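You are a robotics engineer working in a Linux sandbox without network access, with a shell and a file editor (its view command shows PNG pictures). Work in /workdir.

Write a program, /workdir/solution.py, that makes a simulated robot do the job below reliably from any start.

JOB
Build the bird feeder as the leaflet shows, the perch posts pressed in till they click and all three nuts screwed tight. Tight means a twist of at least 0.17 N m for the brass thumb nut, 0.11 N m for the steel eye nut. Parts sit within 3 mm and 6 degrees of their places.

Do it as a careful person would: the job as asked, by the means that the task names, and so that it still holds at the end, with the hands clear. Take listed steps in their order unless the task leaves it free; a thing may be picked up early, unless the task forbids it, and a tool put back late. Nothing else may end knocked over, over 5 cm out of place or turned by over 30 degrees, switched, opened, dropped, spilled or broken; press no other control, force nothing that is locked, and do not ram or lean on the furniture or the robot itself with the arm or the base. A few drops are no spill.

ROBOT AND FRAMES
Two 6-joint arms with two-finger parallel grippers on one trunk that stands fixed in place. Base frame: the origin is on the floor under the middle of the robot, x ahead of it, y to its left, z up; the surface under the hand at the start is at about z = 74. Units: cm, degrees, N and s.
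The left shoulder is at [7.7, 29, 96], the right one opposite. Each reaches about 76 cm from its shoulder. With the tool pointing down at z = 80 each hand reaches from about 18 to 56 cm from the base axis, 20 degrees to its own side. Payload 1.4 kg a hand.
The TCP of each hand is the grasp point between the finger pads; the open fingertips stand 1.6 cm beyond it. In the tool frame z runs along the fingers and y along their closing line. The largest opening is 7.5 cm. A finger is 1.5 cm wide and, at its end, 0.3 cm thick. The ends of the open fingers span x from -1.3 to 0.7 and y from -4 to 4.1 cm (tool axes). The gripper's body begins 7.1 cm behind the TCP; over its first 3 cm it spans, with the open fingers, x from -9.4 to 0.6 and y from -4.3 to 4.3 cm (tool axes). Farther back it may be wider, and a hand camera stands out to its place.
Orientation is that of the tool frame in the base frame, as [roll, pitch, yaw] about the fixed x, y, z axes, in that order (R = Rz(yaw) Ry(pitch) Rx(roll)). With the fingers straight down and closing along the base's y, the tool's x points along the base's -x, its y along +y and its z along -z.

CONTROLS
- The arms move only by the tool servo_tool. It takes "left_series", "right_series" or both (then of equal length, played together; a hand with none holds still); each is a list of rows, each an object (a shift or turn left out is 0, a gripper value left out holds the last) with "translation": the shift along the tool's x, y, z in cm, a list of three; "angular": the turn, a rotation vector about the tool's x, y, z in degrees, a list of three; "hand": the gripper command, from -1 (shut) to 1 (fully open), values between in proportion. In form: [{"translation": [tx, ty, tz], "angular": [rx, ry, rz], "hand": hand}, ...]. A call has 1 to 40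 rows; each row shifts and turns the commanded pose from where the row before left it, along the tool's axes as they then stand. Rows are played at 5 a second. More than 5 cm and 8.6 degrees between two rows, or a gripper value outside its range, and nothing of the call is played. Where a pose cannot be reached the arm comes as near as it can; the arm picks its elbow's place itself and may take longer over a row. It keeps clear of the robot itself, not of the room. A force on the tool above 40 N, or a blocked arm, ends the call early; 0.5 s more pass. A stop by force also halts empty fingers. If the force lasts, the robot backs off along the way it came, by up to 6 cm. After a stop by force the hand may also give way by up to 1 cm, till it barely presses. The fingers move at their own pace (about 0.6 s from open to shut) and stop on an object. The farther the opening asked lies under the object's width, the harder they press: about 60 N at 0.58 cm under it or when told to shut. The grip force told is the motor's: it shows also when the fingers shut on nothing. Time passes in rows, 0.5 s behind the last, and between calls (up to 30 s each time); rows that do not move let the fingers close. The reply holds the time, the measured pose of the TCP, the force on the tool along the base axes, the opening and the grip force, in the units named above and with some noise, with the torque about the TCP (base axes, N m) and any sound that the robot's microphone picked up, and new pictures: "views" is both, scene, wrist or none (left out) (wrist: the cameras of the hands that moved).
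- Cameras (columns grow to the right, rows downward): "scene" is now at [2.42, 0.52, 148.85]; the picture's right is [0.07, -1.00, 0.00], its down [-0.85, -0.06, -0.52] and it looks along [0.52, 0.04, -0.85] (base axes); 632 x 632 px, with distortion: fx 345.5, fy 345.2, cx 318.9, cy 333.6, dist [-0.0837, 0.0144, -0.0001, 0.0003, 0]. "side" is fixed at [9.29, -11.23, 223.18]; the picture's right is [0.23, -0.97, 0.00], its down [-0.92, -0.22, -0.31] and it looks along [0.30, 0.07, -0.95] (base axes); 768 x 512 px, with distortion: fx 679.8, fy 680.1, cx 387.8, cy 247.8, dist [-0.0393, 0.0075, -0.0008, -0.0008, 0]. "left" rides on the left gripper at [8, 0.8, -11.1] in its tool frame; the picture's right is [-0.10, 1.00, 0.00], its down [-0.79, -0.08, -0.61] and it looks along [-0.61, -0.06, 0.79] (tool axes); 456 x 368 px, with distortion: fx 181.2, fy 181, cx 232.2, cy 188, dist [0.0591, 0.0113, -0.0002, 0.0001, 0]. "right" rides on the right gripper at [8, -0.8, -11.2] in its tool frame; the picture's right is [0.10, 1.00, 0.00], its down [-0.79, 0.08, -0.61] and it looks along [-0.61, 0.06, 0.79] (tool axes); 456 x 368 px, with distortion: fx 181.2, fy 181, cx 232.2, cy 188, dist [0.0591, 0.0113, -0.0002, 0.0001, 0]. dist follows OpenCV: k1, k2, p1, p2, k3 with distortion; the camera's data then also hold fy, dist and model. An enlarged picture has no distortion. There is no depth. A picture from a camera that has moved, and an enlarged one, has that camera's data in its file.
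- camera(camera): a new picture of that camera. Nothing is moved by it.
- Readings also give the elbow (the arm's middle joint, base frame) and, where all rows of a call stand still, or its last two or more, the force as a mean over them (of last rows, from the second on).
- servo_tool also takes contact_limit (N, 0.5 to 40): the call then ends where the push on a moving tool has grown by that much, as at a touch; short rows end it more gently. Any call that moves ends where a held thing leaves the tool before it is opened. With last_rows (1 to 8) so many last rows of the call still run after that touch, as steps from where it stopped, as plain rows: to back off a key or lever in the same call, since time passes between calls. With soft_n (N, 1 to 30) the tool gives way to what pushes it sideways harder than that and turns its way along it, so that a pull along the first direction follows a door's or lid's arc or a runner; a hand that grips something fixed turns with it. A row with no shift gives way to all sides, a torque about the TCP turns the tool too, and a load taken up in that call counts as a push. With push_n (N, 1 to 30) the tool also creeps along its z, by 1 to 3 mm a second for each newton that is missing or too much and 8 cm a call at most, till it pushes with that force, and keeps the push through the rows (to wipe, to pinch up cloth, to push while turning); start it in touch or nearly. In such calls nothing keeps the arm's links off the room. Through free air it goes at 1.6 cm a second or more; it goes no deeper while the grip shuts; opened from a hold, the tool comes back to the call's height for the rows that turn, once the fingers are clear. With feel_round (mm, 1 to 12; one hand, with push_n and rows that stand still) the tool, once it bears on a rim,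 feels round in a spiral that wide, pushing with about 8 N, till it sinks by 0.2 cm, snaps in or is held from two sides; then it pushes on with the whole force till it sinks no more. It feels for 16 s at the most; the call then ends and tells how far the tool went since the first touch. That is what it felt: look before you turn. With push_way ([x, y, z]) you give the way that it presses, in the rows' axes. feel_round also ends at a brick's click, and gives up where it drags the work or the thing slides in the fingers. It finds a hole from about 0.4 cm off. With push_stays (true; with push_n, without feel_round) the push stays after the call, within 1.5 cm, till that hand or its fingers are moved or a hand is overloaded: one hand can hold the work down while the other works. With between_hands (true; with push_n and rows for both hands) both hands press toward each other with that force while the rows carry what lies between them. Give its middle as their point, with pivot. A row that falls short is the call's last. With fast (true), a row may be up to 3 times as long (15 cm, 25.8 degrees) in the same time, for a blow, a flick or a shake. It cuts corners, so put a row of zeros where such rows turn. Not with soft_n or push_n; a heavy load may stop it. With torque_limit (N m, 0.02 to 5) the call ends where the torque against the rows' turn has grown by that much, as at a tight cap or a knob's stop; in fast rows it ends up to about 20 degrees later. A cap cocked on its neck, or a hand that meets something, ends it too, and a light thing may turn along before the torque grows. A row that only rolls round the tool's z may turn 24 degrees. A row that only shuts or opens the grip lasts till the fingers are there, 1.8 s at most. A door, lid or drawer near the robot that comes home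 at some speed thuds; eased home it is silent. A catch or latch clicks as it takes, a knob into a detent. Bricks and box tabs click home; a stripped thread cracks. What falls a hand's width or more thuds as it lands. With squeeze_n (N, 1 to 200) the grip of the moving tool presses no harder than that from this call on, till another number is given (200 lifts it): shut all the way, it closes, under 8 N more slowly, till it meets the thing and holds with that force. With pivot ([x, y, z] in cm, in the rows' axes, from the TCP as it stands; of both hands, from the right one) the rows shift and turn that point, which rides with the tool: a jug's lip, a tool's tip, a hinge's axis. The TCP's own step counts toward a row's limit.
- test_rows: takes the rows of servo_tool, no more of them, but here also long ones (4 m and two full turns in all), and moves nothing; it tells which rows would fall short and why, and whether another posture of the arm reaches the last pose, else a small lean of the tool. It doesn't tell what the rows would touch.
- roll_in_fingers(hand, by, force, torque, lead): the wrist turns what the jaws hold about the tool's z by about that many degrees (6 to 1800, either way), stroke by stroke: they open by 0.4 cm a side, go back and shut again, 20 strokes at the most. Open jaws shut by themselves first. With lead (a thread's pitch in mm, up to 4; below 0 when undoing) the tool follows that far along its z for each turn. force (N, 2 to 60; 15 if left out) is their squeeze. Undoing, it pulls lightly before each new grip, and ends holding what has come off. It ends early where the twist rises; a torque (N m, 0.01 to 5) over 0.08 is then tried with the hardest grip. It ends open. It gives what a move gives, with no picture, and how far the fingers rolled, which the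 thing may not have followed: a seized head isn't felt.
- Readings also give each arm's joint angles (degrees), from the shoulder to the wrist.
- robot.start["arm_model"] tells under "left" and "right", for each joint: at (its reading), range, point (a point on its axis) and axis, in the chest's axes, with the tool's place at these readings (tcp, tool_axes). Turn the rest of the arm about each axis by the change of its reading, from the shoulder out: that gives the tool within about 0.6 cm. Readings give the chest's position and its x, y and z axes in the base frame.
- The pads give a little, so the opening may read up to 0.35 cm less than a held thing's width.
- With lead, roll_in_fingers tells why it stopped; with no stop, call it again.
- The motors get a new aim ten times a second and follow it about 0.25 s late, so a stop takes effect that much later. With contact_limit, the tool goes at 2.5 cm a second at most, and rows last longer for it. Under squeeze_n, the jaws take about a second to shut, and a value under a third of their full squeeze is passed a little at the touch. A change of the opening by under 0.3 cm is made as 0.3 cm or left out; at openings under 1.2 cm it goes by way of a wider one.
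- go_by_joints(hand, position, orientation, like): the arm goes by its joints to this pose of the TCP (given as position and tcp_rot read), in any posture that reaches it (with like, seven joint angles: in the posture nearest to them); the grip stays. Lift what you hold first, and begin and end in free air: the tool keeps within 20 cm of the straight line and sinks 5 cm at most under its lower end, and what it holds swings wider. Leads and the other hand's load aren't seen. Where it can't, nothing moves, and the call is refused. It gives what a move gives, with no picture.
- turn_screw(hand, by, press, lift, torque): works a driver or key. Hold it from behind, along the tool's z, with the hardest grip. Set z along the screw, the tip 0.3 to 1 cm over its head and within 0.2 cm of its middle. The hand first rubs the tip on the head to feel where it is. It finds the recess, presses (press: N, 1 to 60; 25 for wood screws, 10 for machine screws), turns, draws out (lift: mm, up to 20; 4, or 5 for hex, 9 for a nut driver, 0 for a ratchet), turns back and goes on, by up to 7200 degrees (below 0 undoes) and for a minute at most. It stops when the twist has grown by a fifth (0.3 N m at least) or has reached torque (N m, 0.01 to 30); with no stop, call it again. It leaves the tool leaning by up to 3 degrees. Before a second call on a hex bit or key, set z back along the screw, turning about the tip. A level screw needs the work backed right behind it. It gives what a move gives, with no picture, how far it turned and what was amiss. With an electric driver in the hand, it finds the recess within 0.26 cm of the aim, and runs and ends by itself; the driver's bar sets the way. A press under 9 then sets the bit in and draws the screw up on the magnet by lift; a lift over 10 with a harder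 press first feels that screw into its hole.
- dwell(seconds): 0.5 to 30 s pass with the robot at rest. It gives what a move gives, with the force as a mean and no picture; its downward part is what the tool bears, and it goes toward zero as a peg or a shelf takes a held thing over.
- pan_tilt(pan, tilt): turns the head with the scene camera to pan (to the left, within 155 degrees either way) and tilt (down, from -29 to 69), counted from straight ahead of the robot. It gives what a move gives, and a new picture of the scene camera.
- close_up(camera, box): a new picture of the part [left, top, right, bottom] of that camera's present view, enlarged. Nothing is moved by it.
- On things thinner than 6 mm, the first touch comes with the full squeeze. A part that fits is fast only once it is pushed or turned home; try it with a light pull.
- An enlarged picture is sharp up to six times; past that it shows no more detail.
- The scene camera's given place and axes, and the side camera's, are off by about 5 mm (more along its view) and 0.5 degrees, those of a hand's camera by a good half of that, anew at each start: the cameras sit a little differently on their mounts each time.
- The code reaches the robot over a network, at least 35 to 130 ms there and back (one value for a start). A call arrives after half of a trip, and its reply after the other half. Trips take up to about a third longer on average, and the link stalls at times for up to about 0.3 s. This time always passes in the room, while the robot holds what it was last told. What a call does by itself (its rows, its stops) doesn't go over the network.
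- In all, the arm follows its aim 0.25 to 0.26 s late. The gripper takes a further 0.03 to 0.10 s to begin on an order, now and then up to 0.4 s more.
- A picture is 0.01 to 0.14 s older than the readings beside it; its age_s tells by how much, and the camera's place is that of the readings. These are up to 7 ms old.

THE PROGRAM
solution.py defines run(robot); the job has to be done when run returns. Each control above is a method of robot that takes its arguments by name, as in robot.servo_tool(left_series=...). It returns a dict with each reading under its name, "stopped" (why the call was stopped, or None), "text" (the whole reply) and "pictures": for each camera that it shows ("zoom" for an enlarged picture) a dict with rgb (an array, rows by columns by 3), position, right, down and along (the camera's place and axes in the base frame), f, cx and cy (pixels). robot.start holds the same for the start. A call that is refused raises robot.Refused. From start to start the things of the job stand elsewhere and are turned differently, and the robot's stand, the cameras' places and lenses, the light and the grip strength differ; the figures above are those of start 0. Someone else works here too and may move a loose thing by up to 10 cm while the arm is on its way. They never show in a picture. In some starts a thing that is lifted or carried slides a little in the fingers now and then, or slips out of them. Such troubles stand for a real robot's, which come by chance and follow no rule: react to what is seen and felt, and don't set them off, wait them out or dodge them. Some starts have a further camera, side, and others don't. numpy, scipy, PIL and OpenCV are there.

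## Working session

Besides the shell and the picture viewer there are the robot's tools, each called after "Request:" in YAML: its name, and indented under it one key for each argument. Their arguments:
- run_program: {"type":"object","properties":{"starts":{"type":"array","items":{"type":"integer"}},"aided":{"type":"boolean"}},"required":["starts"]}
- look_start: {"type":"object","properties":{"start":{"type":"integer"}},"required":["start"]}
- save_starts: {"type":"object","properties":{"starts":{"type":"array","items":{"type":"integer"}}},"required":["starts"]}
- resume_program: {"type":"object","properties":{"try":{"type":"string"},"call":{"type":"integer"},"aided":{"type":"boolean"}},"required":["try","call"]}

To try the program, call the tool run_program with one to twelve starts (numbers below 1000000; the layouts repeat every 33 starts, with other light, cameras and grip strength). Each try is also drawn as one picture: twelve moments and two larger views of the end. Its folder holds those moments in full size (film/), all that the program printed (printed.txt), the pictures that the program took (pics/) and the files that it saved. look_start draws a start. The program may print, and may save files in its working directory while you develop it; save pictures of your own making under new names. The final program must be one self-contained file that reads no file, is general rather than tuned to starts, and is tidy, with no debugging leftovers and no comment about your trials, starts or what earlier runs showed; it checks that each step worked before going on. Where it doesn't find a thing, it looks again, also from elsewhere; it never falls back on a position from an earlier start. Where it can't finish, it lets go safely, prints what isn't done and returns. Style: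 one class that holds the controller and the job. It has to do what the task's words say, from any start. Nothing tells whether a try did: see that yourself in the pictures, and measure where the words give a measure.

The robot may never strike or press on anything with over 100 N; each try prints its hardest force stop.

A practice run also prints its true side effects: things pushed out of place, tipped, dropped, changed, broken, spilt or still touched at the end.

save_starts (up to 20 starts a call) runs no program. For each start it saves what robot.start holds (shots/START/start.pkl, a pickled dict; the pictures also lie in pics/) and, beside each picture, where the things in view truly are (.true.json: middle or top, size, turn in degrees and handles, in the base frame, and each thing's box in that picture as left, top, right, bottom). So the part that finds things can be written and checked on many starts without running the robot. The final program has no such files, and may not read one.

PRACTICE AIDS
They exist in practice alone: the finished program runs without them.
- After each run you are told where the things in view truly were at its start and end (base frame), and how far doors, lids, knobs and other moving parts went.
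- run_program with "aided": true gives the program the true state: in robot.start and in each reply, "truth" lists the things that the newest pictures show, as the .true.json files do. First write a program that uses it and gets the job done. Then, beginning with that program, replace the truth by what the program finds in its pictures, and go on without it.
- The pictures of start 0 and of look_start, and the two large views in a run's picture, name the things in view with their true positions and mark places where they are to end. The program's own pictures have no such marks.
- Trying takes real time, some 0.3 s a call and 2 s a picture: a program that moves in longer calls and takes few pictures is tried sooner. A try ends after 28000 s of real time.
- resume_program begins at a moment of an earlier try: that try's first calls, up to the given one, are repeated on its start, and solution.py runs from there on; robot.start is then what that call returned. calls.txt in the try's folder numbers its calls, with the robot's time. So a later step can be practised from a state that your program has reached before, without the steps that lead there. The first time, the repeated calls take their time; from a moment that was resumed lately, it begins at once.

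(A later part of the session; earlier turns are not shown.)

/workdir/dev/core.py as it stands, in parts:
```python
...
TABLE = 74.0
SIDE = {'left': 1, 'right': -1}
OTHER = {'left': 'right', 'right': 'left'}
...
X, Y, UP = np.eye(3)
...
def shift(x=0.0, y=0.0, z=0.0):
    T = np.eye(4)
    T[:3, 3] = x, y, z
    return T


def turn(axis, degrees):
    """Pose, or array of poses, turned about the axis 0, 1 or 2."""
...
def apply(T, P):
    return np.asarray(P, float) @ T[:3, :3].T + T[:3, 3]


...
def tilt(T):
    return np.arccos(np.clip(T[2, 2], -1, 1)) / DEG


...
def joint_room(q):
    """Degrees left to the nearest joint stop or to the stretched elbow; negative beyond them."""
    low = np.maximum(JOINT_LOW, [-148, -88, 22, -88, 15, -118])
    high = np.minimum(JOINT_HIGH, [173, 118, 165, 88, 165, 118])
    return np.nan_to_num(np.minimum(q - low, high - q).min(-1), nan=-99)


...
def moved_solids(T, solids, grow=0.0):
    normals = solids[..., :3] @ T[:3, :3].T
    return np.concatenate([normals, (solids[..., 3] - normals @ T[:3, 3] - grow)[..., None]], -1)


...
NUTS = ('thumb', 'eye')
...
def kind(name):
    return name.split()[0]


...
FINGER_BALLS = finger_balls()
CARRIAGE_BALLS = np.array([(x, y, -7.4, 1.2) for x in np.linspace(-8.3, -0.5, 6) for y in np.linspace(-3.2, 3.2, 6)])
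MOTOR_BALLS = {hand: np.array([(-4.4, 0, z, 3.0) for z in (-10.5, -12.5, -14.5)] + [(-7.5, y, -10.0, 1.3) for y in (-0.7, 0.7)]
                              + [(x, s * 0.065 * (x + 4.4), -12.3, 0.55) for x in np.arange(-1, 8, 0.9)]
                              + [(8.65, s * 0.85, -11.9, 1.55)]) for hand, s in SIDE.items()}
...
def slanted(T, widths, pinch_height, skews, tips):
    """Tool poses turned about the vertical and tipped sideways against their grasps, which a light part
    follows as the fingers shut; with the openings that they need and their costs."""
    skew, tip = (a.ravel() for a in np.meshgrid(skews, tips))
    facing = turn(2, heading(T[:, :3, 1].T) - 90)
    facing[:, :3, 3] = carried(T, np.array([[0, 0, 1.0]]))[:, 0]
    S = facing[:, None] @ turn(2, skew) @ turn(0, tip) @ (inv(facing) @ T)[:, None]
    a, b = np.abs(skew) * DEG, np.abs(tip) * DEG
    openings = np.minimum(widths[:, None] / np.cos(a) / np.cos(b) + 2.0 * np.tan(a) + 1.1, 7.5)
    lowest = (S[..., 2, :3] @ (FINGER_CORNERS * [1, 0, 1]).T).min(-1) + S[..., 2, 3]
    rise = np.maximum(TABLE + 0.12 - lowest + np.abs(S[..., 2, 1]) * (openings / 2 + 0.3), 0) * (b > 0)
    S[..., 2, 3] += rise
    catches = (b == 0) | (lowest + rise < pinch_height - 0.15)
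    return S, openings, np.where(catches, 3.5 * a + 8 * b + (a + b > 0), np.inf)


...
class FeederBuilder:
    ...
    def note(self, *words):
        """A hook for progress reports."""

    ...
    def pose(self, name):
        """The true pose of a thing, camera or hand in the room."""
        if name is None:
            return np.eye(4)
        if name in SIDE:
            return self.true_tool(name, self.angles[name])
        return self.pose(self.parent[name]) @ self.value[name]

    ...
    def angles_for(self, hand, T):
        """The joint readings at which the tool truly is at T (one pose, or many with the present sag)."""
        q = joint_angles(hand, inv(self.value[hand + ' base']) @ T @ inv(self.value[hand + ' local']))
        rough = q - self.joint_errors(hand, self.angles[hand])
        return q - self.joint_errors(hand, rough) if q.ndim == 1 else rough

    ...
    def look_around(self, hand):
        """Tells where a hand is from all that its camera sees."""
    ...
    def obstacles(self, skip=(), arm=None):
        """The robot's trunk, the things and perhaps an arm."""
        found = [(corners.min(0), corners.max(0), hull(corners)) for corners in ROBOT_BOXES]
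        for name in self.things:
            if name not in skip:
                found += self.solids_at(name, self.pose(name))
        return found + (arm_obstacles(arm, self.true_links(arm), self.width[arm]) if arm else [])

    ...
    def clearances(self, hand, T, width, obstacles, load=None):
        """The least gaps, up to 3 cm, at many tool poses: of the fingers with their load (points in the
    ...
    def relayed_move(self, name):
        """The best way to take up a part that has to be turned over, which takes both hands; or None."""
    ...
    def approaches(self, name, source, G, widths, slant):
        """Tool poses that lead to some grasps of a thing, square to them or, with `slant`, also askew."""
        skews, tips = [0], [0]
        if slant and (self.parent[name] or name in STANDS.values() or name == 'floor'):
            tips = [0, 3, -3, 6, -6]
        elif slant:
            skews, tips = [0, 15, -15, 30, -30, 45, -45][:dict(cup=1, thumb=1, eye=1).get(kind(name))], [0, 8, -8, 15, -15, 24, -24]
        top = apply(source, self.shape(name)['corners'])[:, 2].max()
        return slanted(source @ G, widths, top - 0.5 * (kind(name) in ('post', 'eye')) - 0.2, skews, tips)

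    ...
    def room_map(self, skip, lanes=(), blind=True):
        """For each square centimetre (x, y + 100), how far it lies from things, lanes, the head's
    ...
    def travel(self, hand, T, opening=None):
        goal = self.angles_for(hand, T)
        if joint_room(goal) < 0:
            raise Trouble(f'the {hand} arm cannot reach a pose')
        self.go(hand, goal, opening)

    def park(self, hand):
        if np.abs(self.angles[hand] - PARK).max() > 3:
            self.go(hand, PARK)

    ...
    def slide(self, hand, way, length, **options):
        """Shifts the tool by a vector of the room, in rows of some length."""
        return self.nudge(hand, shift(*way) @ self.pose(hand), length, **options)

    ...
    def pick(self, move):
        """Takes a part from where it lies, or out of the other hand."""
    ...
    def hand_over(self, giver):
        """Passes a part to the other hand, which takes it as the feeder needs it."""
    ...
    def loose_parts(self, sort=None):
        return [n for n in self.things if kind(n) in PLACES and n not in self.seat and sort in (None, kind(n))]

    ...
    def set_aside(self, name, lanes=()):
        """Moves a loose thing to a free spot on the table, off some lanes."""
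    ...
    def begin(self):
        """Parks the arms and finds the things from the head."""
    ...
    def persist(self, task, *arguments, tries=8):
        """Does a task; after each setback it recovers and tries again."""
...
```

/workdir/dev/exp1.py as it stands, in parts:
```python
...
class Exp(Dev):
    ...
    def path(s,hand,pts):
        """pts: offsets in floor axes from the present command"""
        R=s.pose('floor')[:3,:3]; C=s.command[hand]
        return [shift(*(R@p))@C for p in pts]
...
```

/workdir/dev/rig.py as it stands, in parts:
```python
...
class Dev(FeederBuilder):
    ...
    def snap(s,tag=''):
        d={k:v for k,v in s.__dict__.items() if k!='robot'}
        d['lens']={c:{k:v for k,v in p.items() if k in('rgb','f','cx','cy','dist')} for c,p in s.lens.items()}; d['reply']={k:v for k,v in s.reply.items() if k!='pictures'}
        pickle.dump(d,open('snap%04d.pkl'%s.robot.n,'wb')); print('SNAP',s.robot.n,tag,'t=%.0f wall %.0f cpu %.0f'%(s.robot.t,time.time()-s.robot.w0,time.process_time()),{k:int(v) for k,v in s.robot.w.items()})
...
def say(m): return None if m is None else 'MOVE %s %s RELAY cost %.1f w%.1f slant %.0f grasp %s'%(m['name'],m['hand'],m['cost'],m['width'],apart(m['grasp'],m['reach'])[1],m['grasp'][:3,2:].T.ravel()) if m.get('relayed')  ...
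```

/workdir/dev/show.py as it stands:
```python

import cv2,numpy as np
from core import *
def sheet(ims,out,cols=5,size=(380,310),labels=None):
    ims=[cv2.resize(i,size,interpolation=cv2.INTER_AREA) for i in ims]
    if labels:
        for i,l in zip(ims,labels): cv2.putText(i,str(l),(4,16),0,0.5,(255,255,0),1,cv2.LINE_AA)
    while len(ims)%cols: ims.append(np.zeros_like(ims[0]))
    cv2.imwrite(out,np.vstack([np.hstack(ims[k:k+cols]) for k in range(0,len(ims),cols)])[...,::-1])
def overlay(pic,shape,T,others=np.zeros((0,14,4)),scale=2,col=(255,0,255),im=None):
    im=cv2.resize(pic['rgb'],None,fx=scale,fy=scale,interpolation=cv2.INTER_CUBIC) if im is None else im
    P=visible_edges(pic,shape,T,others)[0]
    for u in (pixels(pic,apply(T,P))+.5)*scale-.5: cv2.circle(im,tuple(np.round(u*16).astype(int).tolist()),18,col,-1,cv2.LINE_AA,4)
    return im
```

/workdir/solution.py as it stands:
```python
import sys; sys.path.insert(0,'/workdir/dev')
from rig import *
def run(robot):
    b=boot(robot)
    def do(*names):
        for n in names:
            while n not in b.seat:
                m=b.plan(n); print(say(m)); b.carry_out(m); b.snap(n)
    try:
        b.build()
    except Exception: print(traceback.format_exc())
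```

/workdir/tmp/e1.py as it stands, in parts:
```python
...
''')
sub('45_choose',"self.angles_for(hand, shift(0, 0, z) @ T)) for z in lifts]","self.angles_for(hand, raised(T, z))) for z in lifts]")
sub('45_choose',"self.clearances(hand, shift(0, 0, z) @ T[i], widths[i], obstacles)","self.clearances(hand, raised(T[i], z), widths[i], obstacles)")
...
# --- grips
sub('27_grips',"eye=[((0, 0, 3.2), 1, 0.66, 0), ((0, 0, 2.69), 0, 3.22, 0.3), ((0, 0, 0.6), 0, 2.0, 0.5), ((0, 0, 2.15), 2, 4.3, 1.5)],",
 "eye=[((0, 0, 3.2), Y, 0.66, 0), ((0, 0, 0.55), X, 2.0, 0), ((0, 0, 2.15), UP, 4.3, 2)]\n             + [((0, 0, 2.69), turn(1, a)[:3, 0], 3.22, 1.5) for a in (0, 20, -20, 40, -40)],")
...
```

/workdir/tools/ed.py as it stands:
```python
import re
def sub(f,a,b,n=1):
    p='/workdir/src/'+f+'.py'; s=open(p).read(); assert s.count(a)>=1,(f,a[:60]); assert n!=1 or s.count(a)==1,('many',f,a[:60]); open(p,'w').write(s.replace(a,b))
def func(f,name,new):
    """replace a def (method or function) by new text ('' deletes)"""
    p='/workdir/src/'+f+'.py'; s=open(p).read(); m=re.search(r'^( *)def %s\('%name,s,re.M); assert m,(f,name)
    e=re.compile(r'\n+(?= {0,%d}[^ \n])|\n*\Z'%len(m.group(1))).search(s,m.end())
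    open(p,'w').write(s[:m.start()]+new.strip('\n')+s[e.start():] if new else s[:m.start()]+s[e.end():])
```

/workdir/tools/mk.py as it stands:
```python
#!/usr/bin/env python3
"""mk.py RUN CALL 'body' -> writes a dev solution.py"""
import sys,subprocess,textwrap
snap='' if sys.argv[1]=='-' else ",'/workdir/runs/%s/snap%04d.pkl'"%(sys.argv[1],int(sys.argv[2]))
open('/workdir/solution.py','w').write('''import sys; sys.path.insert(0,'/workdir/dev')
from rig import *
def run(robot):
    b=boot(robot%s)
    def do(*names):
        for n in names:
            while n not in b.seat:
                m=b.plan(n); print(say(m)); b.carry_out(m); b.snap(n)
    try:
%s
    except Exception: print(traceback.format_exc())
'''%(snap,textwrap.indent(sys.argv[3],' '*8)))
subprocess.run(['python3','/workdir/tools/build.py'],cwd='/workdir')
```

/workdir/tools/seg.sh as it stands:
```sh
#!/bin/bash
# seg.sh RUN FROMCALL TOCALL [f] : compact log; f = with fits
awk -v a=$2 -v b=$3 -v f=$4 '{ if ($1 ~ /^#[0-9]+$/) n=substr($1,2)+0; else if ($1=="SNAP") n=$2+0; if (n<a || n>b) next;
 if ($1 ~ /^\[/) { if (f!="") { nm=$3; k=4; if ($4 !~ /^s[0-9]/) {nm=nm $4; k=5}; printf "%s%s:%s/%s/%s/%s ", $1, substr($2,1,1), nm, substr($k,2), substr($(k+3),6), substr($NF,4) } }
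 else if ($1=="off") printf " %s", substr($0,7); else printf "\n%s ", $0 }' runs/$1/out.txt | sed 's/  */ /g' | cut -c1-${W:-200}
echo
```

```bash
cd /workdir; python3 - <<'EOF'
import sys; sys.path.insert(0,'/workdir/tools')
from ed import *
sub('27_grips',"catches = (b == 0) | (lowest + rise < pinch_height - 0.15)","catches = ((b == 0) | (lowest + rise < pinch_height - 0.15)) & ((a == 0) | (widths[:, None] < 4))")
sub('45_choose',"[0, 15, -15, 30, -30, 45, -45][:dict(cup=1, thumb=1, eye=1).get(kind(name))]","[0] if kind(name) in NUTS else [0, 15, -15, 30, -30, 45, -45]")
EOF
cat > dev/exp2.py <<'EOF'
from rig import *
def relay_test(b,name):
    try:
        m=b.relayed_move(name); print(say(m))
        if not m: return
        b.pick(m); b.snap('picked'); b.hand_over(m['hand']); b.snap('relayed')
        b.set_aside(name); print('SET',b.pose(name)[:3,2:].T)
    except Trouble as t:
        b.note('setback',t); b.persist(b.recover,None)
def touch(b,hand,cases):
    s=SIDE[hand]; b.park(OTHER[hand])
    room=b.room_map([],blind=False)
    for lab,R,w in cases:
        T=np.array([shift(x,y,0)@turn(2,a)@turn(1,180)@R for x in range(24,60,3) for y in range(-45,46,3) for a in range(0,360,20)])
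        balls=np.vstack([CARRIAGE_BALLS,MOTOR_BALLS[hand],FINGER_BALLS+np.c_[0*FINGER_BALLS[:,0],w/2*np.sign(FINGER_BALLS[:,1]),0*FINGER_BALLS[:,:2]]])
        low=(apply(T[0],balls[:,:3])[:,2]-balls[:,3]).min()
        T=shift(0,0,TABLE-low+2)@T
        T=T[(joint_room(b.angles_for(hand,T))>10)&(joint_room(b.angles_for(hand,shift(0,0,-3)@T))>8)]
        ob=b.obstacles()
        g=np.minimum(*b.clearances(hand,shift(0,0,0)@T,w,[(a-[0,0,0],c+[0,0,3],moved_solids(shift(0,0,3),p)) for a,c,p in ob]+ob))
        rm=room[T[:,0,3].astype(int),T[:,1,3].astype(int)+100]
        k=np.argmax(np.minimum(g,1.9)*10+np.minimum(rm,8)); print(lab,'spot',T[k][:3,3],g[k],rm[k])
        if g[k]<1.5: continue
        b.travel(hand,T[k],w); b.look_around(hand); b.look_around(hand)
        for i in range(16):
            b.slide(hand,-0.3*UP,0.15); P=b.pose(hand); F=np.array(b.reply[hand+'_force']); M=np.array(b.reply[hand+'_ft_torque'])
            n=P[2,:3]
            if i>2 or F[2]>3: print('  ',lab,'h %.2f'%(P[2,3]-TABLE),'model %.2f'%-(balls[:,:3]@n-balls[:,3]).min(),'n',n,'F',F,'lever',P[:3,:3].T@np.cross(F,M)/max(F@F,1)*100)
            if F[2]>9: break
        b.slide(hand,3*UP,1)
def main(b):
    b.begin(); b.persist(b.learn_hands)
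    relay_test(b,'eye')
    lying=[n for n in b.loose_parts('post') if tilt(b.pose(n))>20]
    for n in lying[:1]: relay_test(b,n)
    k=int(abs(b.pose('floor')[1,3])*1000)%2
    touch(b,['left','right'][k],[('back50',turn(1,-50),0.6),('back65',turn(1,-65),4),('cam62',turn(1,62),2),('side70',turn(0,70),0.0)])
EOF
python3 - <<'EOF'
import sys; sys.path.insert(0,'/workdir/dev')
from core import *
print((turn(1,180)@turn(1,-50))[2,:3], (turn(1,180)@turn(1,62))[2,:3])
EOF
python3 tools/mk.py - 0 "import exp2; exp2.main(b)"
```

```text
[-0.76604444  0.         -0.64278761] [ 0.88294759  0.         -0.46947156]
```

```bash
cd /workdir; sed -i "s/('back50',turn(1,-50),0.6),('back65',turn(1,-65),4),('cam62',turn(1,62),2)/('back50',turn(1,50),0.6),('back65',turn(1,65),4),('cam62',turn(1,-62),2)/" dev/exp2.py
```

```text
(no output)
```

Request:
run_program:
  starts: [8,11,2,10]

```text
start 8: the program ran to its end; ended at 146 s after 117 calls; force stops 3, the hardest at 54 N; side effects: gr post0 is still touched; picture: runs/030_start8/film.png
truly, at the start (base frame, cm): feeder floor middle [42.5, 3.3, 82.5], turned -92.0 degrees; seed wedge middle [28.0, 10.3, 75.8], turned -86.0 degrees; steel seed pan middle [28.4, -21.2, 74.9], turned -83.0 degrees; blue water cup middle [62.6, -37.9, 75.5], turned -53.0 degrees; perch rail middle [33.9, 35.2, 74.5], turned -88.0 degrees; hopper end middle [51.8, -17.8, 80.8], turned -91.0 degrees; clear hopper pane middle [48.9, -28.4, 78.4], turned -91.0 degrees; steel seed pan middle [47.9, -48.7, 74.9], turned -139.0 degrees; blue water cup middle [35.8, -30.5, 75.5], turned 6.0 degrees; perch rail middle [38.7, 34.5, 74.5], turned -90.0 degrees; hopper end middle [51.5, -39.0, 80.8], turned 89.0 degrees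; clear hopper pane middle [54.5, -28.5, 78.4], turned -91.0 degrees; green feeder roof middle [53.0, 30.3, 76.7], turned -171.0 degrees; hanger bar middle [26.4, 31.6, 74.8], turned -103.0 degrees; green perch post middle [29.8, -36.0, 74.8], turned 13.0 degrees; green perch post middle [28.0, -1.5, 74.8], turned 91.0 degrees
truly, at the end (base frame, cm): feeder floor middle [42.5, 3.3, 82.5], turned -92.0 degrees; seed wedge middle [28.0, 10.3, 75.8], turned -86.0 degrees; steel seed pan middle [28.4, -21.2, 74.9], turned -83.0 degrees; blue water cup middle [62.6, -37.9, 75.5], turned -53.0 degrees; perch rail middle [33.9, 35.2, 74.5], turned -88.0 degrees; hopper end middle [51.8, -17.8, 80.8], turned -91.0 degrees; clear hopper pane middle [48.9, -28.4, 78.4], turned -91.0 degrees; steel seed pan middle [47.9, -48.7, 74.9], turned -139.0 degrees; blue water cup middle [35.8, -30.5, 75.5], turned 6.0 degrees; perch rail middle [38.7, 34.5, 74.5], turned -90.0 degrees; hopper end middle [51.5, -39.0, 80.8], turned 89.0 degrees; clear hopper pane middle [54.5, -28.5, 78.4], turned -91.0 degrees; green feeder roof middle [53.0, 30.3, 76.7], turned -171.0 degrees; hanger bar middle [26.4, 31.6, 74.8], turned -103.0 degrees; green perch post middle [24.8, 18.4, 103.3], turned -116.0 degrees; green perch post middle [28.0, -1.5, 74.8], turned 91.0 degrees

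start 11: the program ran to its end; ended at 174 s after 146 calls; force stops 0; side effects: none; picture: runs/030_start11/film.png
truly, at the start (base frame, cm): feeder floor middle [43.9, -1.1, 82.5], turned -94.0 degrees; seed wedge middle [27.4, 14.7, 75.8], turned 86.0 degrees; steel seed pan middle [28.1, -8.6, 74.9], turned -94.0 degrees; blue water cup middle [33.1, -35.7, 75.5], turned -2.0 degrees; perch rail middle [33.5, 29.5, 74.5], turned -90.0 degrees; hopper end middle [54.2, -22.3, 80.8], turned -87.0 degrees; clear hopper pane middle [51.9, -33.0, 78.4], turned -87.0 degrees; steel seed pan middle [27.1, -24.0, 74.9], turned 52.0 degrees; blue water cup middle [31.3, -43.4, 75.5], turned 160.0 degrees; perch rail middle [47.8, 25.4, 74.5], turned -22.0 degrees; hopper end middle [55.3, -43.5, 80.8], turned 93.0 degrees; clear hopper pane middle [57.5, -32.8, 78.4], turned -87.0 degrees; green feeder roof middle [44.0, 45.0, 76.7], turned -92.0 degrees; hanger bar middle [27.7, 36.1, 74.8], turned -105.0 degrees; green perch post middle [46.2, -53.7, 74.8], turned 43.0 degrees; green perch post middle [43.9, -47.8, 74.8], turned 141.0 degrees
truly, at the end (base frame, cm): feeder floor middle [43.9, -1.1, 82.5], turned -94.0 degrees; seed wedge middle [27.4, 14.7, 75.8], turned 86.0 degrees; steel seed pan middle [28.1, -8.6, 74.9], turned -94.0 degrees; blue water cup middle [33.1, -35.7, 75.5], turned -2.0 degrees; perch rail middle [33.5, 29.5, 74.5], turned -90.0 degrees; hopper end middle [54.2, -22.3, 80.8], turned -87.0 degrees; clear hopper pane middle [51.9, -33.0, 78.4], turned -87.0 degrees; steel seed pan middle [27.1, -24.0, 74.9], turned 52.0 degrees; blue water cup middle [31.3, -43.4, 75.5], turned 160.0 degrees; perch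 rail middle [47.8, 25.4, 74.5], turned -22.0 degrees; hopper end middle [55.3, -43.5, 80.8], turned 93.0 degrees; clear hopper pane middle [57.5, -32.8, 78.4], turned -87.0 degrees; green feeder roof middle [44.0, 45.0, 76.7], turned -92.0 degrees; hanger bar middle [27.7, 36.1, 74.8], turned -105.0 degrees; green perch post middle [46.2, -53.7, 74.8], turned 43.0 degrees; green perch post middle [40.0, 21.0, 76.0], turned 91.0 degrees

start 2: the program ran to its end; ended at 144 s after 117 calls; force stops 5, the hardest at 50 N; side effects: gr eye on the floor; picture: runs/030_start2/film.png
truly, at the start (base frame, cm): feeder floor middle [42.8, 15.1, 82.5], turned -82.0 degrees; seed wedge middle [25.2, 23.4, 75.8], turned -68.0 degrees; steel seed pan middle [26.8, 8.8, 74.9], turned 94.0 degrees; blue water cup middle [38.7, -34.7, 75.5], turned -85.0 degrees; perch rail middle [34.7, 44.1, 74.5], turned -89.0 degrees; hopper end middle [52.7, -8.2, 80.8], turned -90.0 degrees; clear hopper pane middle [49.9, -18.8, 78.4], turned -90.0 degrees; steel seed pan middle [24.4, -11.7, 74.9], turned -92.0 degrees; blue water cup middle [28.8, -26.3, 75.5], turned -38.0 degrees; perch rail middle [40.0, 46.7, 74.5], turned -90.0 degrees; hopper end middle [52.7, -29.4, 80.8], turned 90.0 degrees; clear hopper pane middle [55.5, -18.8, 78.4], turned -90.0 degrees; green feeder roof middle [57.0, 47.6, 76.7], turned -174.0 degrees; hanger bar middle [27.7, 46.5, 74.8], turned -88.0 degrees; green perch post middle [60.3, -1.6, 74.8], turned -97.0 degrees; green perch post middle [35.9, -20.9, 74.8], turned 27.0 degrees
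truly, at the end (base frame, cm): feeder floor middle [42.8, 15.1, 82.5], turned -82.0 degrees; seed wedge middle [25.2, 23.4, 75.8], turned -68.0 degrees; steel seed pan middle [26.7, 8.8, 74.9], turned 94.0 degrees; blue water cup middle [38.7, -34.7, 75.5], turned -85.0 degrees; perch rail middle [34.7, 44.1, 74.5], turned -89.0 degrees; hopper end middle [52.7, -8.2, 80.8], turned -90.0 degrees; clear hopper pane middle [49.9, -18.8, 78.4], turned -90.0 degrees; steel seed pan middle [24.4, -11.7, 74.9], turned -92.0 degrees; blue water cup middle [28.8, -26.3, 75.5], turned -38.0 degrees; perch rail middle [40.0, 46.7, 74.5], turned -90.0 degrees; hopper end middle [52.7, -29.4, 80.8], turned 90.0 degrees; clear hopper pane middle [55.5, -18.8, 78.4], turned -90.0 degrees; green feeder roof middle [57.0, 47.6, 76.7], turned -174.0 degrees; hanger bar middle [27.7, 46.5, 74.8], turned -88.0 degrees; green perch post middle [60.3, -1.6, 74.8], turned -97.0 degrees; green perch post middle [30.8, 22.1, 74.8], turned -176.0 degrees

start 10: the program ran to its end; ended at 186 s after 137 calls; force stops 0; side effects: none; picture: runs/030_start10/film.png
truly, at the start (base frame, cm): feeder floor middle [42.4, 1.5, 82.5], turned -94.0 degrees; seed wedge middle [25.8, 10.8, 75.8], turned 83.0 degrees; steel seed pan middle [23.5, -3.4, 74.9], turned -100.0 degrees; blue water cup middle [37.9, -51.8, 75.5], turned 124.0 degrees; perch rail middle [30.2, 39.1, 74.5], turned -89.0 degrees; hopper end middle [47.6, -17.9, 80.8], turned -93.0 degrees; clear hopper pane middle [44.2, -28.3, 78.4], turned -93.0 degrees; steel seed pan middle [27.2, -19.1, 74.9], turned -82.0 degrees; blue water cup middle [28.6, -33.0, 75.5], turned -75.0 degrees; perch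 rail middle [34.0, 35.3, 74.5], turned -89.0 degrees; hopper end middle [46.3, -39.1, 80.8], turned 87.0 degrees; clear hopper pane middle [49.7, -28.7, 78.4], turned -93.0 degrees; green feeder roof middle [49.6, 40.3, 76.7], turned 160.0 degrees; hanger bar middle [24.0, 34.8, 74.8], turned -97.0 degrees; green perch post middle [36.4, -36.3, 74.8], turned 90.0 degrees; green perch post middle [20.1, -34.7, 74.8], turned -177.0 degrees
truly, at the end (base frame, cm): feeder floor middle [42.4, 1.5, 82.5], turned -94.0 degrees; seed wedge middle [25.8, 10.8, 75.8], turned 83.0 degrees; steel seed pan middle [23.5, -3.4, 74.9], turned -100.0 degrees; blue water cup middle [37.9, -51.8, 75.5], turned 124.0 degrees; perch rail middle [30.2, 39.1, 74.5], turned -89.0 degrees; hopper end middle [47.6, -17.9, 80.8], turned -93.0 degrees; clear hopper pane middle [44.2, -28.3, 78.4], turned -93.0 degrees; steel seed pan middle [27.2, -19.1, 74.9], turned -82.0 degrees; blue water cup middle [28.6, -33.0, 75.5], turned -75.0 degrees; perch rail middle [34.0, 35.3, 74.5], turned -89.0 degrees; hopper end middle [46.3, -39.1, 80.8], turned 87.0 degrees; clear hopper pane middle [49.7, -28.7, 78.4], turned -93.0 degrees; green feeder roof middle [49.6, 40.3, 76.7], turned 160.0 degrees; hanger bar middle [24.0, 34.8, 74.8], turned -97.0 degrees; green perch post middle [28.0, 21.9, 76.0], turned 90.0 degrees; green perch post middle [20.1, -34.7, 74.8], turned -177.0 degrees
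```

```bash
cd /workdir; for s in 8 2; do echo == $s; W=330 tools/seg.sh 030_start$s 25 200 f | cut -c1-330; done
```

```text
== 8

#25 5s confirm post 2 [0.79 0.52] needs 0.38 colour 0.90 part 1.01 
#26 5s confirm post 3 [0.82 0.5 ] needs 0.38 colour 0.88 part 1.00 
#27 5s confirm post 4 [0.79 0.27 0.78 0.18] needs 0.46 colour 0.82 part 0.56 
#28 5s confirm thumb 1 [0.82] needs 0.34 colour 0.34 part 1.00 
#29 5s confirm thumb 2 [0.77] needs 0.35 colour 0.22 part 1.00 
#30 5s confirm pan 1 [0.68 0.29 0.26 0.17] needs 0.49 colour 0.62 part 1.00 
#31 5s confirm pan 2 [0.8 0.41 0.8 0.17] needs 0.49 colour 0.81 part 1.00 
#32 5s confirm bar [0.91] needs 0.34 colour 0.99 part 1.00 
#33 5s confirm eye [0.67 0.68 0.42] needs 0.40 colour 0.91 part 1.01 
missing [] [1]l:ALL/0.76/1.51/1 [2]l:floor/0.85/0.03/0 [3]l:left/0.89/0.70/3 [4]l:ALL/0.78/0.02/0 [5]l:floor/0.86/0.01/0 [6]r:ALL/0.71/2.18/1 [7]r:floor/0.80/0.02/0 [8]r:right/0.88/0.32/1 [9]r:ALL/0.71/0.03/0 [10]r:floor/0.81/0.00/0 
SNAP 43 ('learn_hands', ()) t=35 wall 73 cpu 11 {'servo_tool': 18, 'pan_tilt': 2, 'close_up': 41} 
MOVE eye right RELAY cost 1.8 w2.0 slant 0 grasp [ 0. -0.98 0.17 0. 0.77 0.31] [11]r:ALL/0.73/0.52/1 [12]r:floor/0.87/0.13/1 [13]r:eye/0.60/0.03/8 [14]r:eye/0.60/0.01/1 [15]r:eye/0.74/0.04/1 
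#51 46s before closing [-0.04 0.02 0.07 0. 0. 0. ] [-0.5, -0.4, 0.2] 
#52 48s closed 1.94 2.0 [16]r:eye/0.69/0.20/7 
#54 49s in hand [ 0.21 -0.01 -0.01 -0.58 0.61 -0.48] 
SNAP 54 picked t=49 wall 93 cpu 12 {'servo_tool': 32, 'pan_tilt': 2, 'close_up': 46} 
#54 49s relay 3.7 0.66 [[-0.48 0.71 -0.51] [30.66-:83.95]][[-0.34/.//94] [0:-0.3.92]]///2]] [17]r:eye/0.76/0.00/1 [18]l:ALL/0.75/0.36/1 [19]l:floor/0.89/0.06/0 [20]l:eye/0.63/0.21/5 [21]l:eye/0.65/0.28/3 [22]l:eye/0.75/0.06/1 
#65 62s before closing [ 0.02 0.01 0.07 -0.01 0. 0.01] [1.4, 0.0, 0.4] 
#66 63s closed 0.61 0.66 [23]l:eye/0.81/0.29/6 
#70 72s in hand [ 0.17 0. -0.19 0.52 0.6 -0.17] 
SNAP 70 relayed t=72 wall 132 cpu 14 {'servo_tool': 62, 'pan_tilt': 2, 'close_up': 53} [24]l:ALL/0.68/0.36/2 [25]l:floor/0.91/0.09/0 [26]l:eye/0.68/0.02/1 
#75 81s put [-0.01 -0.12 -0.08 -0. -0. 0. ] [1.2, -1.3, 4.1] [27]l:eye/0.50/0.26/1 
SET [[ 0. 0. 1. ] [27.03-:74.01]]///01]] 
MOVE post 1 right RELAY cost 2.2 w4.0 slant 0 grasp [-0. -1. 0. 0.1 1.05 2.03] [28]r:ALL/0.79/0.42/2 [29]r:post1/0.75/0.07/1 [30]r:post1/0.75/0.11/2 [31]r:post1/0.70/0.06/1 
#88 107s before closing [-0.03 0.07 0.02 -0. -0.01 -0. ] [0.6, 0.9, 0.8] 
#89 108s closed 3.94 4.05 [32]r:post1/0.95/0.07/1 
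#91 110s in hand [ 0.03 0.01 0.01 0.29 0.3 -0.28] 
SNAP 91 picked t=110 wall 180 cpu 21 {'servo_tool': 95, 'pan_tilt': 2, 'close_up': 61} 
#91 110s relay 1.7 1.59 [[ 0.26 0.96 -0.11] [25.011:92.1]]/[-0.17//94] [0:-0.162.89]]///9]] [33]r:post1/0.92/0.02/0 [34]l:ALL/0.82/0.37/1 [35]l:floor/0.82/0.13/0 [36]l:post1/0.00/0.00/0 [37]s:post1/0.88/0.23/0 [38]l:post1/0.00/0.00/0 [39]s:post1/0.00/0.00/0 [40]l:post1/0.00/0.00/0 
#103 125s before closing [ 0.01 0.09 0.02 -0. 0. 0. ] [0.3, -0.8, -0.1] 
#104 130s closed 1.68 1.59 
#107 134s SETBACK stopped in row 2 (right hand): the force on the tool passed its limit at 48 N (the readings are from after the stop) (hand on the other arm); the commanded pose is now the measured one [('hand_over', 2120), ('pick', 2104), ('park', 2010), ('go', 1985), ('insist', 2000)] 
SNAP 107 setback t=134 wall 241 cpu 25 {'servo_tool': 136, 'pan_tilt': 2, 'close_up': 76} 
#110 139s SETBACK stopped in row 3 (left hand): the force on the tool passed its limit at 54 N (the readings are from after the stop) (hand on the other arm); the commanded pose is now the measured one [('recover', 2720), ('take_stock', 1478), ('park', 2010), ('go', 1985), ('insist', 2000)] 
SNAP 110 setback t=139 wall 249 cpu 25 {'servo_tool': 144, 'pan_tilt': 2, 'close_up': 76} 
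#114 144s SETBACK stopped in row 3 (right hand): the force on the tool passed its limit at 45 N (the readings are from after the stop) (hand on the other arm); the commanded pose is now the measured one [('recover', 2720), ('take_stock', 1478), ('park', 2010), ('go', 1985), ('insist', 2000)] 
SNAP 114 setback t=144 wall 259 cpu 25 {'servo_tool': 153, 'pan_tilt': 2, 'close_up': 76, 'go_by_joints': 1} 
#115 145s SETBACK out of reach [('recover', 2719), ('get_clear', 2714), ('lift_out', 2129), ('lift', 2034), ('insist', 2000)] 
SNAP 115 setback t=145 wall 262 cpu 25 {'servo_tool': 156, 'pan_tilt': 2, 'close_up': 76, 'go_by_joints': 1} 
#116 146s SETBACK out of reach [('recover', 2719), ('get_clear', 2714), ('lift_out', 2129), ('lift', 2034), ('insist', 2000)] 
SNAP 116 setback t=146 wall 263 cpu 25 {'servo_tool': 157, 'pan_tilt': 2, 'close_up': 76, 'go_by_joints': 1} 
#117 146s SETBACK out of reach [('recover', 2719), ('get_clear', 2714), ('lift_out', 2129), ('lift', 2034), ('insist', 2000)] 
SNAP 117 setback t=146 wall 264 cpu 25 {'servo_tool': 158, 'pan_tilt': 2, 'close_up': 76, 'go_by_joints': 1} 
Traceback (most recent call last): 
 File "/workdir/dev/exp2.py", line 6, in relay_test 
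 b.pick(m); b.snap('picked'); b.hand_over(m['hand']); b.snap('relayed') 
 ~~~~~~~~~~~^^^^^^^^^^^ 
 File "/workdir/dev/core.py", line 2120, in hand_over 
 self.pick(move) 
 ~~~~~~~~~^^^^^^ 
 File "/workdir/dev/core.py", line 2104, in pick 
 self.park(giver) 
 ~~~~~~~~~^^^^^^^ 
 File "/workdir/dev/core.py", line 2010, in park 
 self.go(hand, PARK) 
 ~~~~~~~^^^^^^^^^^^^ 
 File "/workdir/dev/core.py", line 1985, in go 
 return self.insist(self.play({hand: self.joint_way(hand, passing)}, opening)) 
 ~~~~~~~~~~~^^^^^^^^^^^^^^^^^^^^^^^^^^^^^^^^^^^^^^^^^^^^^^^^^^^^^^^^^^^ 
 File "/workdir/dev/core.py", line 2000, in insist 
 raise Trouble(trouble) 
core.Trouble: stopped in row 2 (right hand): the force on the tool passed its limit at 48 N (the readings are from after the stop) (hand on the other arm); the commanded pose is now the measured one 
 
During handling of the above exception, another exception occurred: 
 
Traceback (most recent call last): 
 File "/workdir/dev/core.py", line 2731, in persist 
 self.recover(arguments[0] if again else None) 
 ~~~~~~~~~~~~^^^^^^^^^^^^^^^^^^^^^^^^^^^^^^^^^ 
 File "/workdir/dev/core.py", line 2719, in recover 
 self.get_clear(hand) 
 ~~~~~~~~~~~~~~^^^^^^ 
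 File "/workdir/dev/core.py", line 2714, in get_clear 
 self.lift_out(hand) 
 ~~~~~~~~~~~~~^^^^^^ 
 File "/workdir/dev/core.py", line 2129, in lift_out 
 self.lift(hand, height) 
 ~~~~~~~~~^^^^^^^^^^^^^^ 
 File "/workdir/dev/core.py", line 2034, in lift 
 self.insist(self.slide(hand, heights[0] * UP, 1.0)) 
 ~~~~~~~~~~~^^^^^^^^^^^^^^^^^^^^^^^^^^^^^^^^^^^^^^^^ 
 File "/workdir/dev/core.py", line 2000, in insist 
 raise Trouble(trouble) 
core.Trouble: out of reach 
 
During handling of the above exception, another exception occurred: 
 
Traceback (most recent call last): 
 File "solution.py", line 10, in run 
 import exp2; exp2.main(b) 
 ~~~~~~~~~^^^ 
 File "/workdir/dev/exp2.py", line 35, in main 
 for n in lying[:1]: relay_test(b,n) 
 ~~~~~~~~~~^^^^^ 
 File "/workdir/dev/exp2.py", line 9, in relay_test 
 b.note('setback',t); b.persist(b.recover,None) 
 ~~~~~~~~~^^^^^^^^^^^^^^^^ 
 File "/workdir/dev/core.py", line 2736, in persist 
 self.note('setback', trouble) 
 ~~~~~~~~~^^^^^^^^^^^^^^^^^^^^ 
 File "/workdir/dev/rig.py", line 32, in note 
 elif w[0]=='setback': print('#%d %.0fs SETBACK'%(s.robot.n,s.robot.t),w[1],[(f.name,f.lineno) for f in traceback.extract_tb(w[1].__traceback__)[1:]] if isinstance(w[1],Trouble) else traceback.format_exc()); s.bad=getattr(s,'bad',0)+1; s.snap('setback'); assert s.bad<s.most and s.setbacks<s.tries,'enough' 
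 ^^^^^^^^^^^^^^^^^^^^^^^^^^^^^^^^^^^ 
AssertionError: enough 
 

== 2

#25 5s confirm post 2 [0.78] needs 0.37 colour 0.93 part 1.00 
#26 5s confirm post 3 [0.8 0.54 0.26] needs 0.39 colour 0.86 part 1.00 
#27 5s confirm post 4 [0.72 0.52 0.72 0.53] needs 0.46 colour 0.70 part 0.80 
#28 5s confirm thumb 1 [0.79] needs 0.36 colour 0.22 part 1.00 
#29 5s confirm thumb 2 [0.76] needs 0.41 colour 0.15 part 1.00 
#30 5s confirm pan 1 [0.77 0.77 0.2 0.18] needs 0.47 colour 0.75 part 1.00 
#31 5s confirm pan 2 [0.77 0.77 0.43 0.42] needs 0.48 colour 0.70 part 1.00 
#32 5s confirm bar [0.89] needs 0.35 colour 0.99 part 1.00 
#33 5s confirm eye [0.68 0.41 0.37 0.55] needs 0.41 colour 0.92 part 1.00 
missing [] [1]l:ALL/0.76/2.39/2 [2]l:floor/0.88/0.07/0 [3]l:left/0.89/0.38/1 [4]l:ALL/0.77/0.05/0 [5]l:floor/0.88/0.02/0 [6]r:ALL/0.65/2.92/2 [7]r:floor/0.75/0.02/0 [8]r:right/0.87/0.33/1 [9]r:ALL/0.66/0.02/0 [10]r:floor/0.76/0.02/0 
SNAP 43 ('learn_hands', ()) t=36 wall 71 cpu 10 {'servo_tool': 17, 'pan_tilt': 2, 'close_up': 40} 
MOVE eye right RELAY cost 1.4 w2.0 slant 0 grasp [-0. -0.98 0.17 0. 0.81 0.51] [11]r:ALL/0.74/1.10/2 [12]r:eye/0.60/0.23/4 [13]r:eye/0.49/0.06/1 [14]r:eye/0.59/0.03/0 
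#50 42s before closing [ 0.04 0.04 -0.03 -0. -0. -0. ] [0.1, -0.6, 0.6] 
#51 44s closed 1.92 2.0 [15]r:eye/0.52/0.04/1 
#53 46s in hand [-0.04 -0.02 0.06 0.31 0.07 -0.1 ] 
SNAP 53 picked t=46 wall 87 cpu 11 {'servo_tool': 27, 'pan_tilt': 2, 'close_up': 44} 
#53 46s relay 2.8 0.66 [[-0.21 0.81 -0.55] [47.09-:92.05]][[-0.26/.//97] [0:-0.3.37]]///7]] 
#54 49s SETBACK stopped in row 5 (right hand): the held thing left the tool; the commanded pose is now the measured one [('hand_over', 2118), ('travel', 2006), ('go', 1985), ('insist', 2000)] 
SNAP 54 setback t=49 wall 91 cpu 12 {'servo_tool': 31, 'pan_tilt': 2, 'close_up': 44} [16]s:floor/0.84/0.06/1 [17]s:roof/0.86/0.06/1 [18]s:end1/0.82/0.02/0 [19]s:rack/0.74/0.03/1 [20]s:end2/0.76/0.03/0 [21]s:pane1/0.92/0.02/0 [22]s:pane2/0.87/0.02/0 [23]s:holder/0.88/0.01/0 [24]s:rail1/0.86/0.01/0 [25]s:rail2/0.87/0.01/0 [26]s:w
#67 54s confirm eye [0.3 0.28 0.22 0.2 ] needs 0.49 colour 0.11 part 0.80 
#68 54s confirm eye [ 0.22 0.15 0.16 -0.39] needs 0.52 colour 0.01 part 0.73 
#69 54s confirm eye [0.33 0.23 0.32 0.32] needs 0.52 colour 0.80 part 0.49 
missing ['eye'] 
SNAP 69 ('recover', (None,)) t=54 wall 116 cpu 17 {'servo_tool': 35, 'pan_tilt': 2, 'close_up': 60, 'go_by_joints': 1} 
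MOVE post 1 right RELAY cost 2.3 w4.0 slant 0 grasp [-0. -1. 0. 0.1 1.05 2.03] [38]r:ALL/0.75/0.21/1 [39]r:post1/0.74/0.09/1 [40]r:post1/0.74/0.05/1 [41]r:post1/0.66/0.04/1 
#76 80s before closing [ 0.05 -0.1 -0.01 -0.01 0. -0. ] [-1.2, 0.5, 0.8] 
#77 82s closed 3.94 4.05 [42]r:post1/0.95/0.02/0 
#79 84s in hand [-0.04 -0. 0. 0.25 0.12 -0.24] 
SNAP 79 picked t=84 wall 148 cpu 30 {'servo_tool': 49, 'pan_tilt': 2, 'close_up': 63, 'go_by_joints': 1} 
#79 84s relay 2.0 1.59 [[ 0.51 0.8 -0.32] [28.31:90.36]][[-0.13/.22//97] [0:-0.12.9/]// [43]r:post1/0.89/0.01/0 [44]l:ALL/0.75/0.56/2 [45]l:floor/0.85/0.11/0 [46]l:post1/0.00/0.00/0 [47]s:post1/0.00/0.00/0 [48]l:post1/0.00/0.00/0 [49]s:post1/0.00/0.00/0 [50]l:post1/0.00/0.00/0 
#93 100s before closing [ 0.13 -0. 0.03 0. 0. -0. ] [-2.1, -0.4, 0.3] 
#94 105s closed 1.76 1.59 
#96 112s closed 1.73 1.59 
#98 119s closed 1.73 1.59 
#101 123s SETBACK stopped in row 3 (right hand): the force on the tool passed its limit at 50 N (the readings are from after the stop) (hand on the other arm); the commanded pose is now the measured one [('hand_over', 2120), ('pick', 2104), ('park', 2010), ('go', 1985), ('insist', 2000)] 
SNAP 101 setback t=123 wall 222 cpu 34 {'servo_tool': 112, 'pan_tilt': 2, 'close_up': 71, 'go_by_joints': 1} 
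#104 127s SETBACK stopped in row 3 (right hand): the force on the tool passed its limit at 47 N (the readings are from after the stop) (hand on the other arm); the commanded pose is now the measured one [('recover', 2720), ('take_stock', 1478), ('park', 2010), ('go', 1985), ('insist', 2000)] 
SNAP 104 setback t=127 wall 231 cpu 34 {'servo_tool': 120, 'pan_tilt': 2, 'close_up': 71, 'go_by_joints': 1} 
#108 133s SETBACK stopped in row 2 (right hand): the force on the tool passed its limit at 43 N (the readings are from after the stop) (hand on the other arm); the commanded pose is now the measured one [('recover', 2720), ('take_stock', 1478), ('park', 2010), ('go', 1985), ('insist', 2000)] 
SNAP 108 setback t=133 wall 237 cpu 35 {'servo_tool': 126, 'pan_tilt': 2, 'close_up': 71, 'go_by_joints': 2} 
#112 138s SETBACK stopped in row 2 (right hand): the force on the tool passed its limit at 44 N (the readings are from after the stop) (hand on the other arm); the commanded pose is now the measured one [('recover', 2720), ('take_stock', 1478), ('park', 2010), ('go', 1985), ('insist', 2000)] 
SNAP 112 setback t=138 wall 245 cpu 35 {'servo_tool': 132, 'pan_tilt': 2, 'close_up': 71, 'go_by_joints': 3} 
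#116 143s SETBACK stopped in row 3 (right hand): the force on the tool passed its limit at 44 N (the readings are from after the stop) (hand on the other arm); the commanded pose is now the measured one [('recover', 2720), ('take_stock', 1478), ('park', 2010), ('go', 1985), ('insist', 2000)] 
SNAP 116 setback t=143 wall 253 cpu 35 {'servo_tool': 139, 'pan_tilt': 2, 'close_up': 71, 'go_by_joints': 3} 
#117 144s SETBACK out of reach [('recover', 2719), ('get_clear', 2714), ('lift_out', 2129), ('lift', 2034), ('insist', 2000)] 
SNAP 117 setback t=144 wall 255 cpu 35 {'servo_tool': 141, 'pan_tilt': 2, 'close_up': 71, 'go_by_joints': 3} 
Traceback (most recent call last): 
 File "/workdir/dev/exp2.py", line 6, in relay_test 
 b.pick(m); b.snap('picked'); b.hand_over(m['hand']); b.snap('relayed') 
 ~~~~~~~~~~~^^^^^^^^^^^ 
 File "/workdir/dev/core.py", line 2120, in hand_over 
 self.pick(move) 
 ~~~~~~~~~^^^^^^ 
 File "/workdir/dev/core.py", line 2104, in pick 
 self.park(giver) 
 ~~~~~~~~~^^^^^^^ 
 File "/workdir/dev/core.py", line 2010, in park 
 self.go(hand, PARK) 
 ~~~~~~~^^^^^^^^^^^^ 
 File "/workdir/dev/core.py", line 1985, in go 
 return self.insist(self.play({hand: self.joint_way(hand, passing)}, opening)) 
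 ~~~~~~~~~~~^^^^^^^^^^^^^^^^^^^^^^^^^^^^^^^^^^^^^^^^^^^^^^^^^^^^^^^^^^^ 
 File "/workdir/dev/core.py", line 2000, in insist 
 raise Trouble(trouble) 
core.Trouble: stopped in row 3 (right hand): the force on the tool passed its limit at 50 N (the readings are from after the stop) (hand on the other arm); the commanded pose is now the measured one 
 
During handling of the above exception, another exception occurred: 
 
Traceback (most recent call last): 
 File "/workdir/dev/core.py", line 2731, in persist 
 self.recover(arguments[0] if again else None) 
 ~~~~~~~~~~~~^^^^^^^^^^^^^^^^^^^^^^^^^^^^^^^^^ 
 File "/workdir/dev/core.py", line 2719, in recover 
 self.get_clear(hand) 
 ~~~~~~~~~~~~~~^^^^^^ 
 File "/workdir/dev/core.py", line 2714, in get_clear 
 self.lift_out(hand) 
 ~~~~~~~~~~~~~^^^^^^ 
 File "/workdir/dev/core.py", line 2129, in lift_out 
 self.lift(hand, height) 
 ~~~~~~~~~^^^^^^^^^^^^^^ 
 File "/workdir/dev/core.py", line 2034, in lift 
 self.insist(self.slide(hand, heights[0] * UP, 1.0)) 
 ~~~~~~~~~~~^^^^^^^^^^^^^^^^^^^^^^^^^^^^^^^^^^^^^^^^ 
 File "/workdir/dev/core.py", line 2000, in insist 
 raise Trouble(trouble) 
core.Trouble: out of reach 
 
During handling of the above exception, another exception occurred: 
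 
Traceback (most recent call last): 
 File "solution.py", line 10, in run 
 import exp2; exp2.main(b) 
 ~~~~~~~~~^^^ 
 File "/workdir/dev/exp2.py", line 35, in main 
 for n in lying[:1]: relay_test(b,n) 
 ~~~~~~~~~~^^^^^ 
 File "/workdir/dev/exp2.py", line 9, in relay_test 
 b.note('setback',t); b.persist(b.recover,None) 
 ~~~~~~~~~^^^^^^^^^^^^^^^^ 
 File "/workdir/dev/core.py", line 2736, in persist 
 self.note('setback', trouble) 
 ~~~~~~~~~^^^^^^^^^^^^^^^^^^^^ 
 File "/workdir/dev/rig.py", line 32, in note 
 elif w[0]=='setback': print('#%d %.0fs SETBACK'%(s.robot.n,s.robot.t),w[1],[(f.name,f.lineno) for f in traceback.extract_tb(w[1].__traceback__)[1:]] if isinstance(w[1],Trouble) else traceback.format_exc()); s.bad=getattr(s,'bad',0)+1; s.snap('setback'); assert s.bad<s.most and s.setbacks<s.tries,'enough' 
 ^^^^^^^^^^^^^^^^^^^^^^^^^^^^^^^^^^^ 
AssertionError: enough 
 
```

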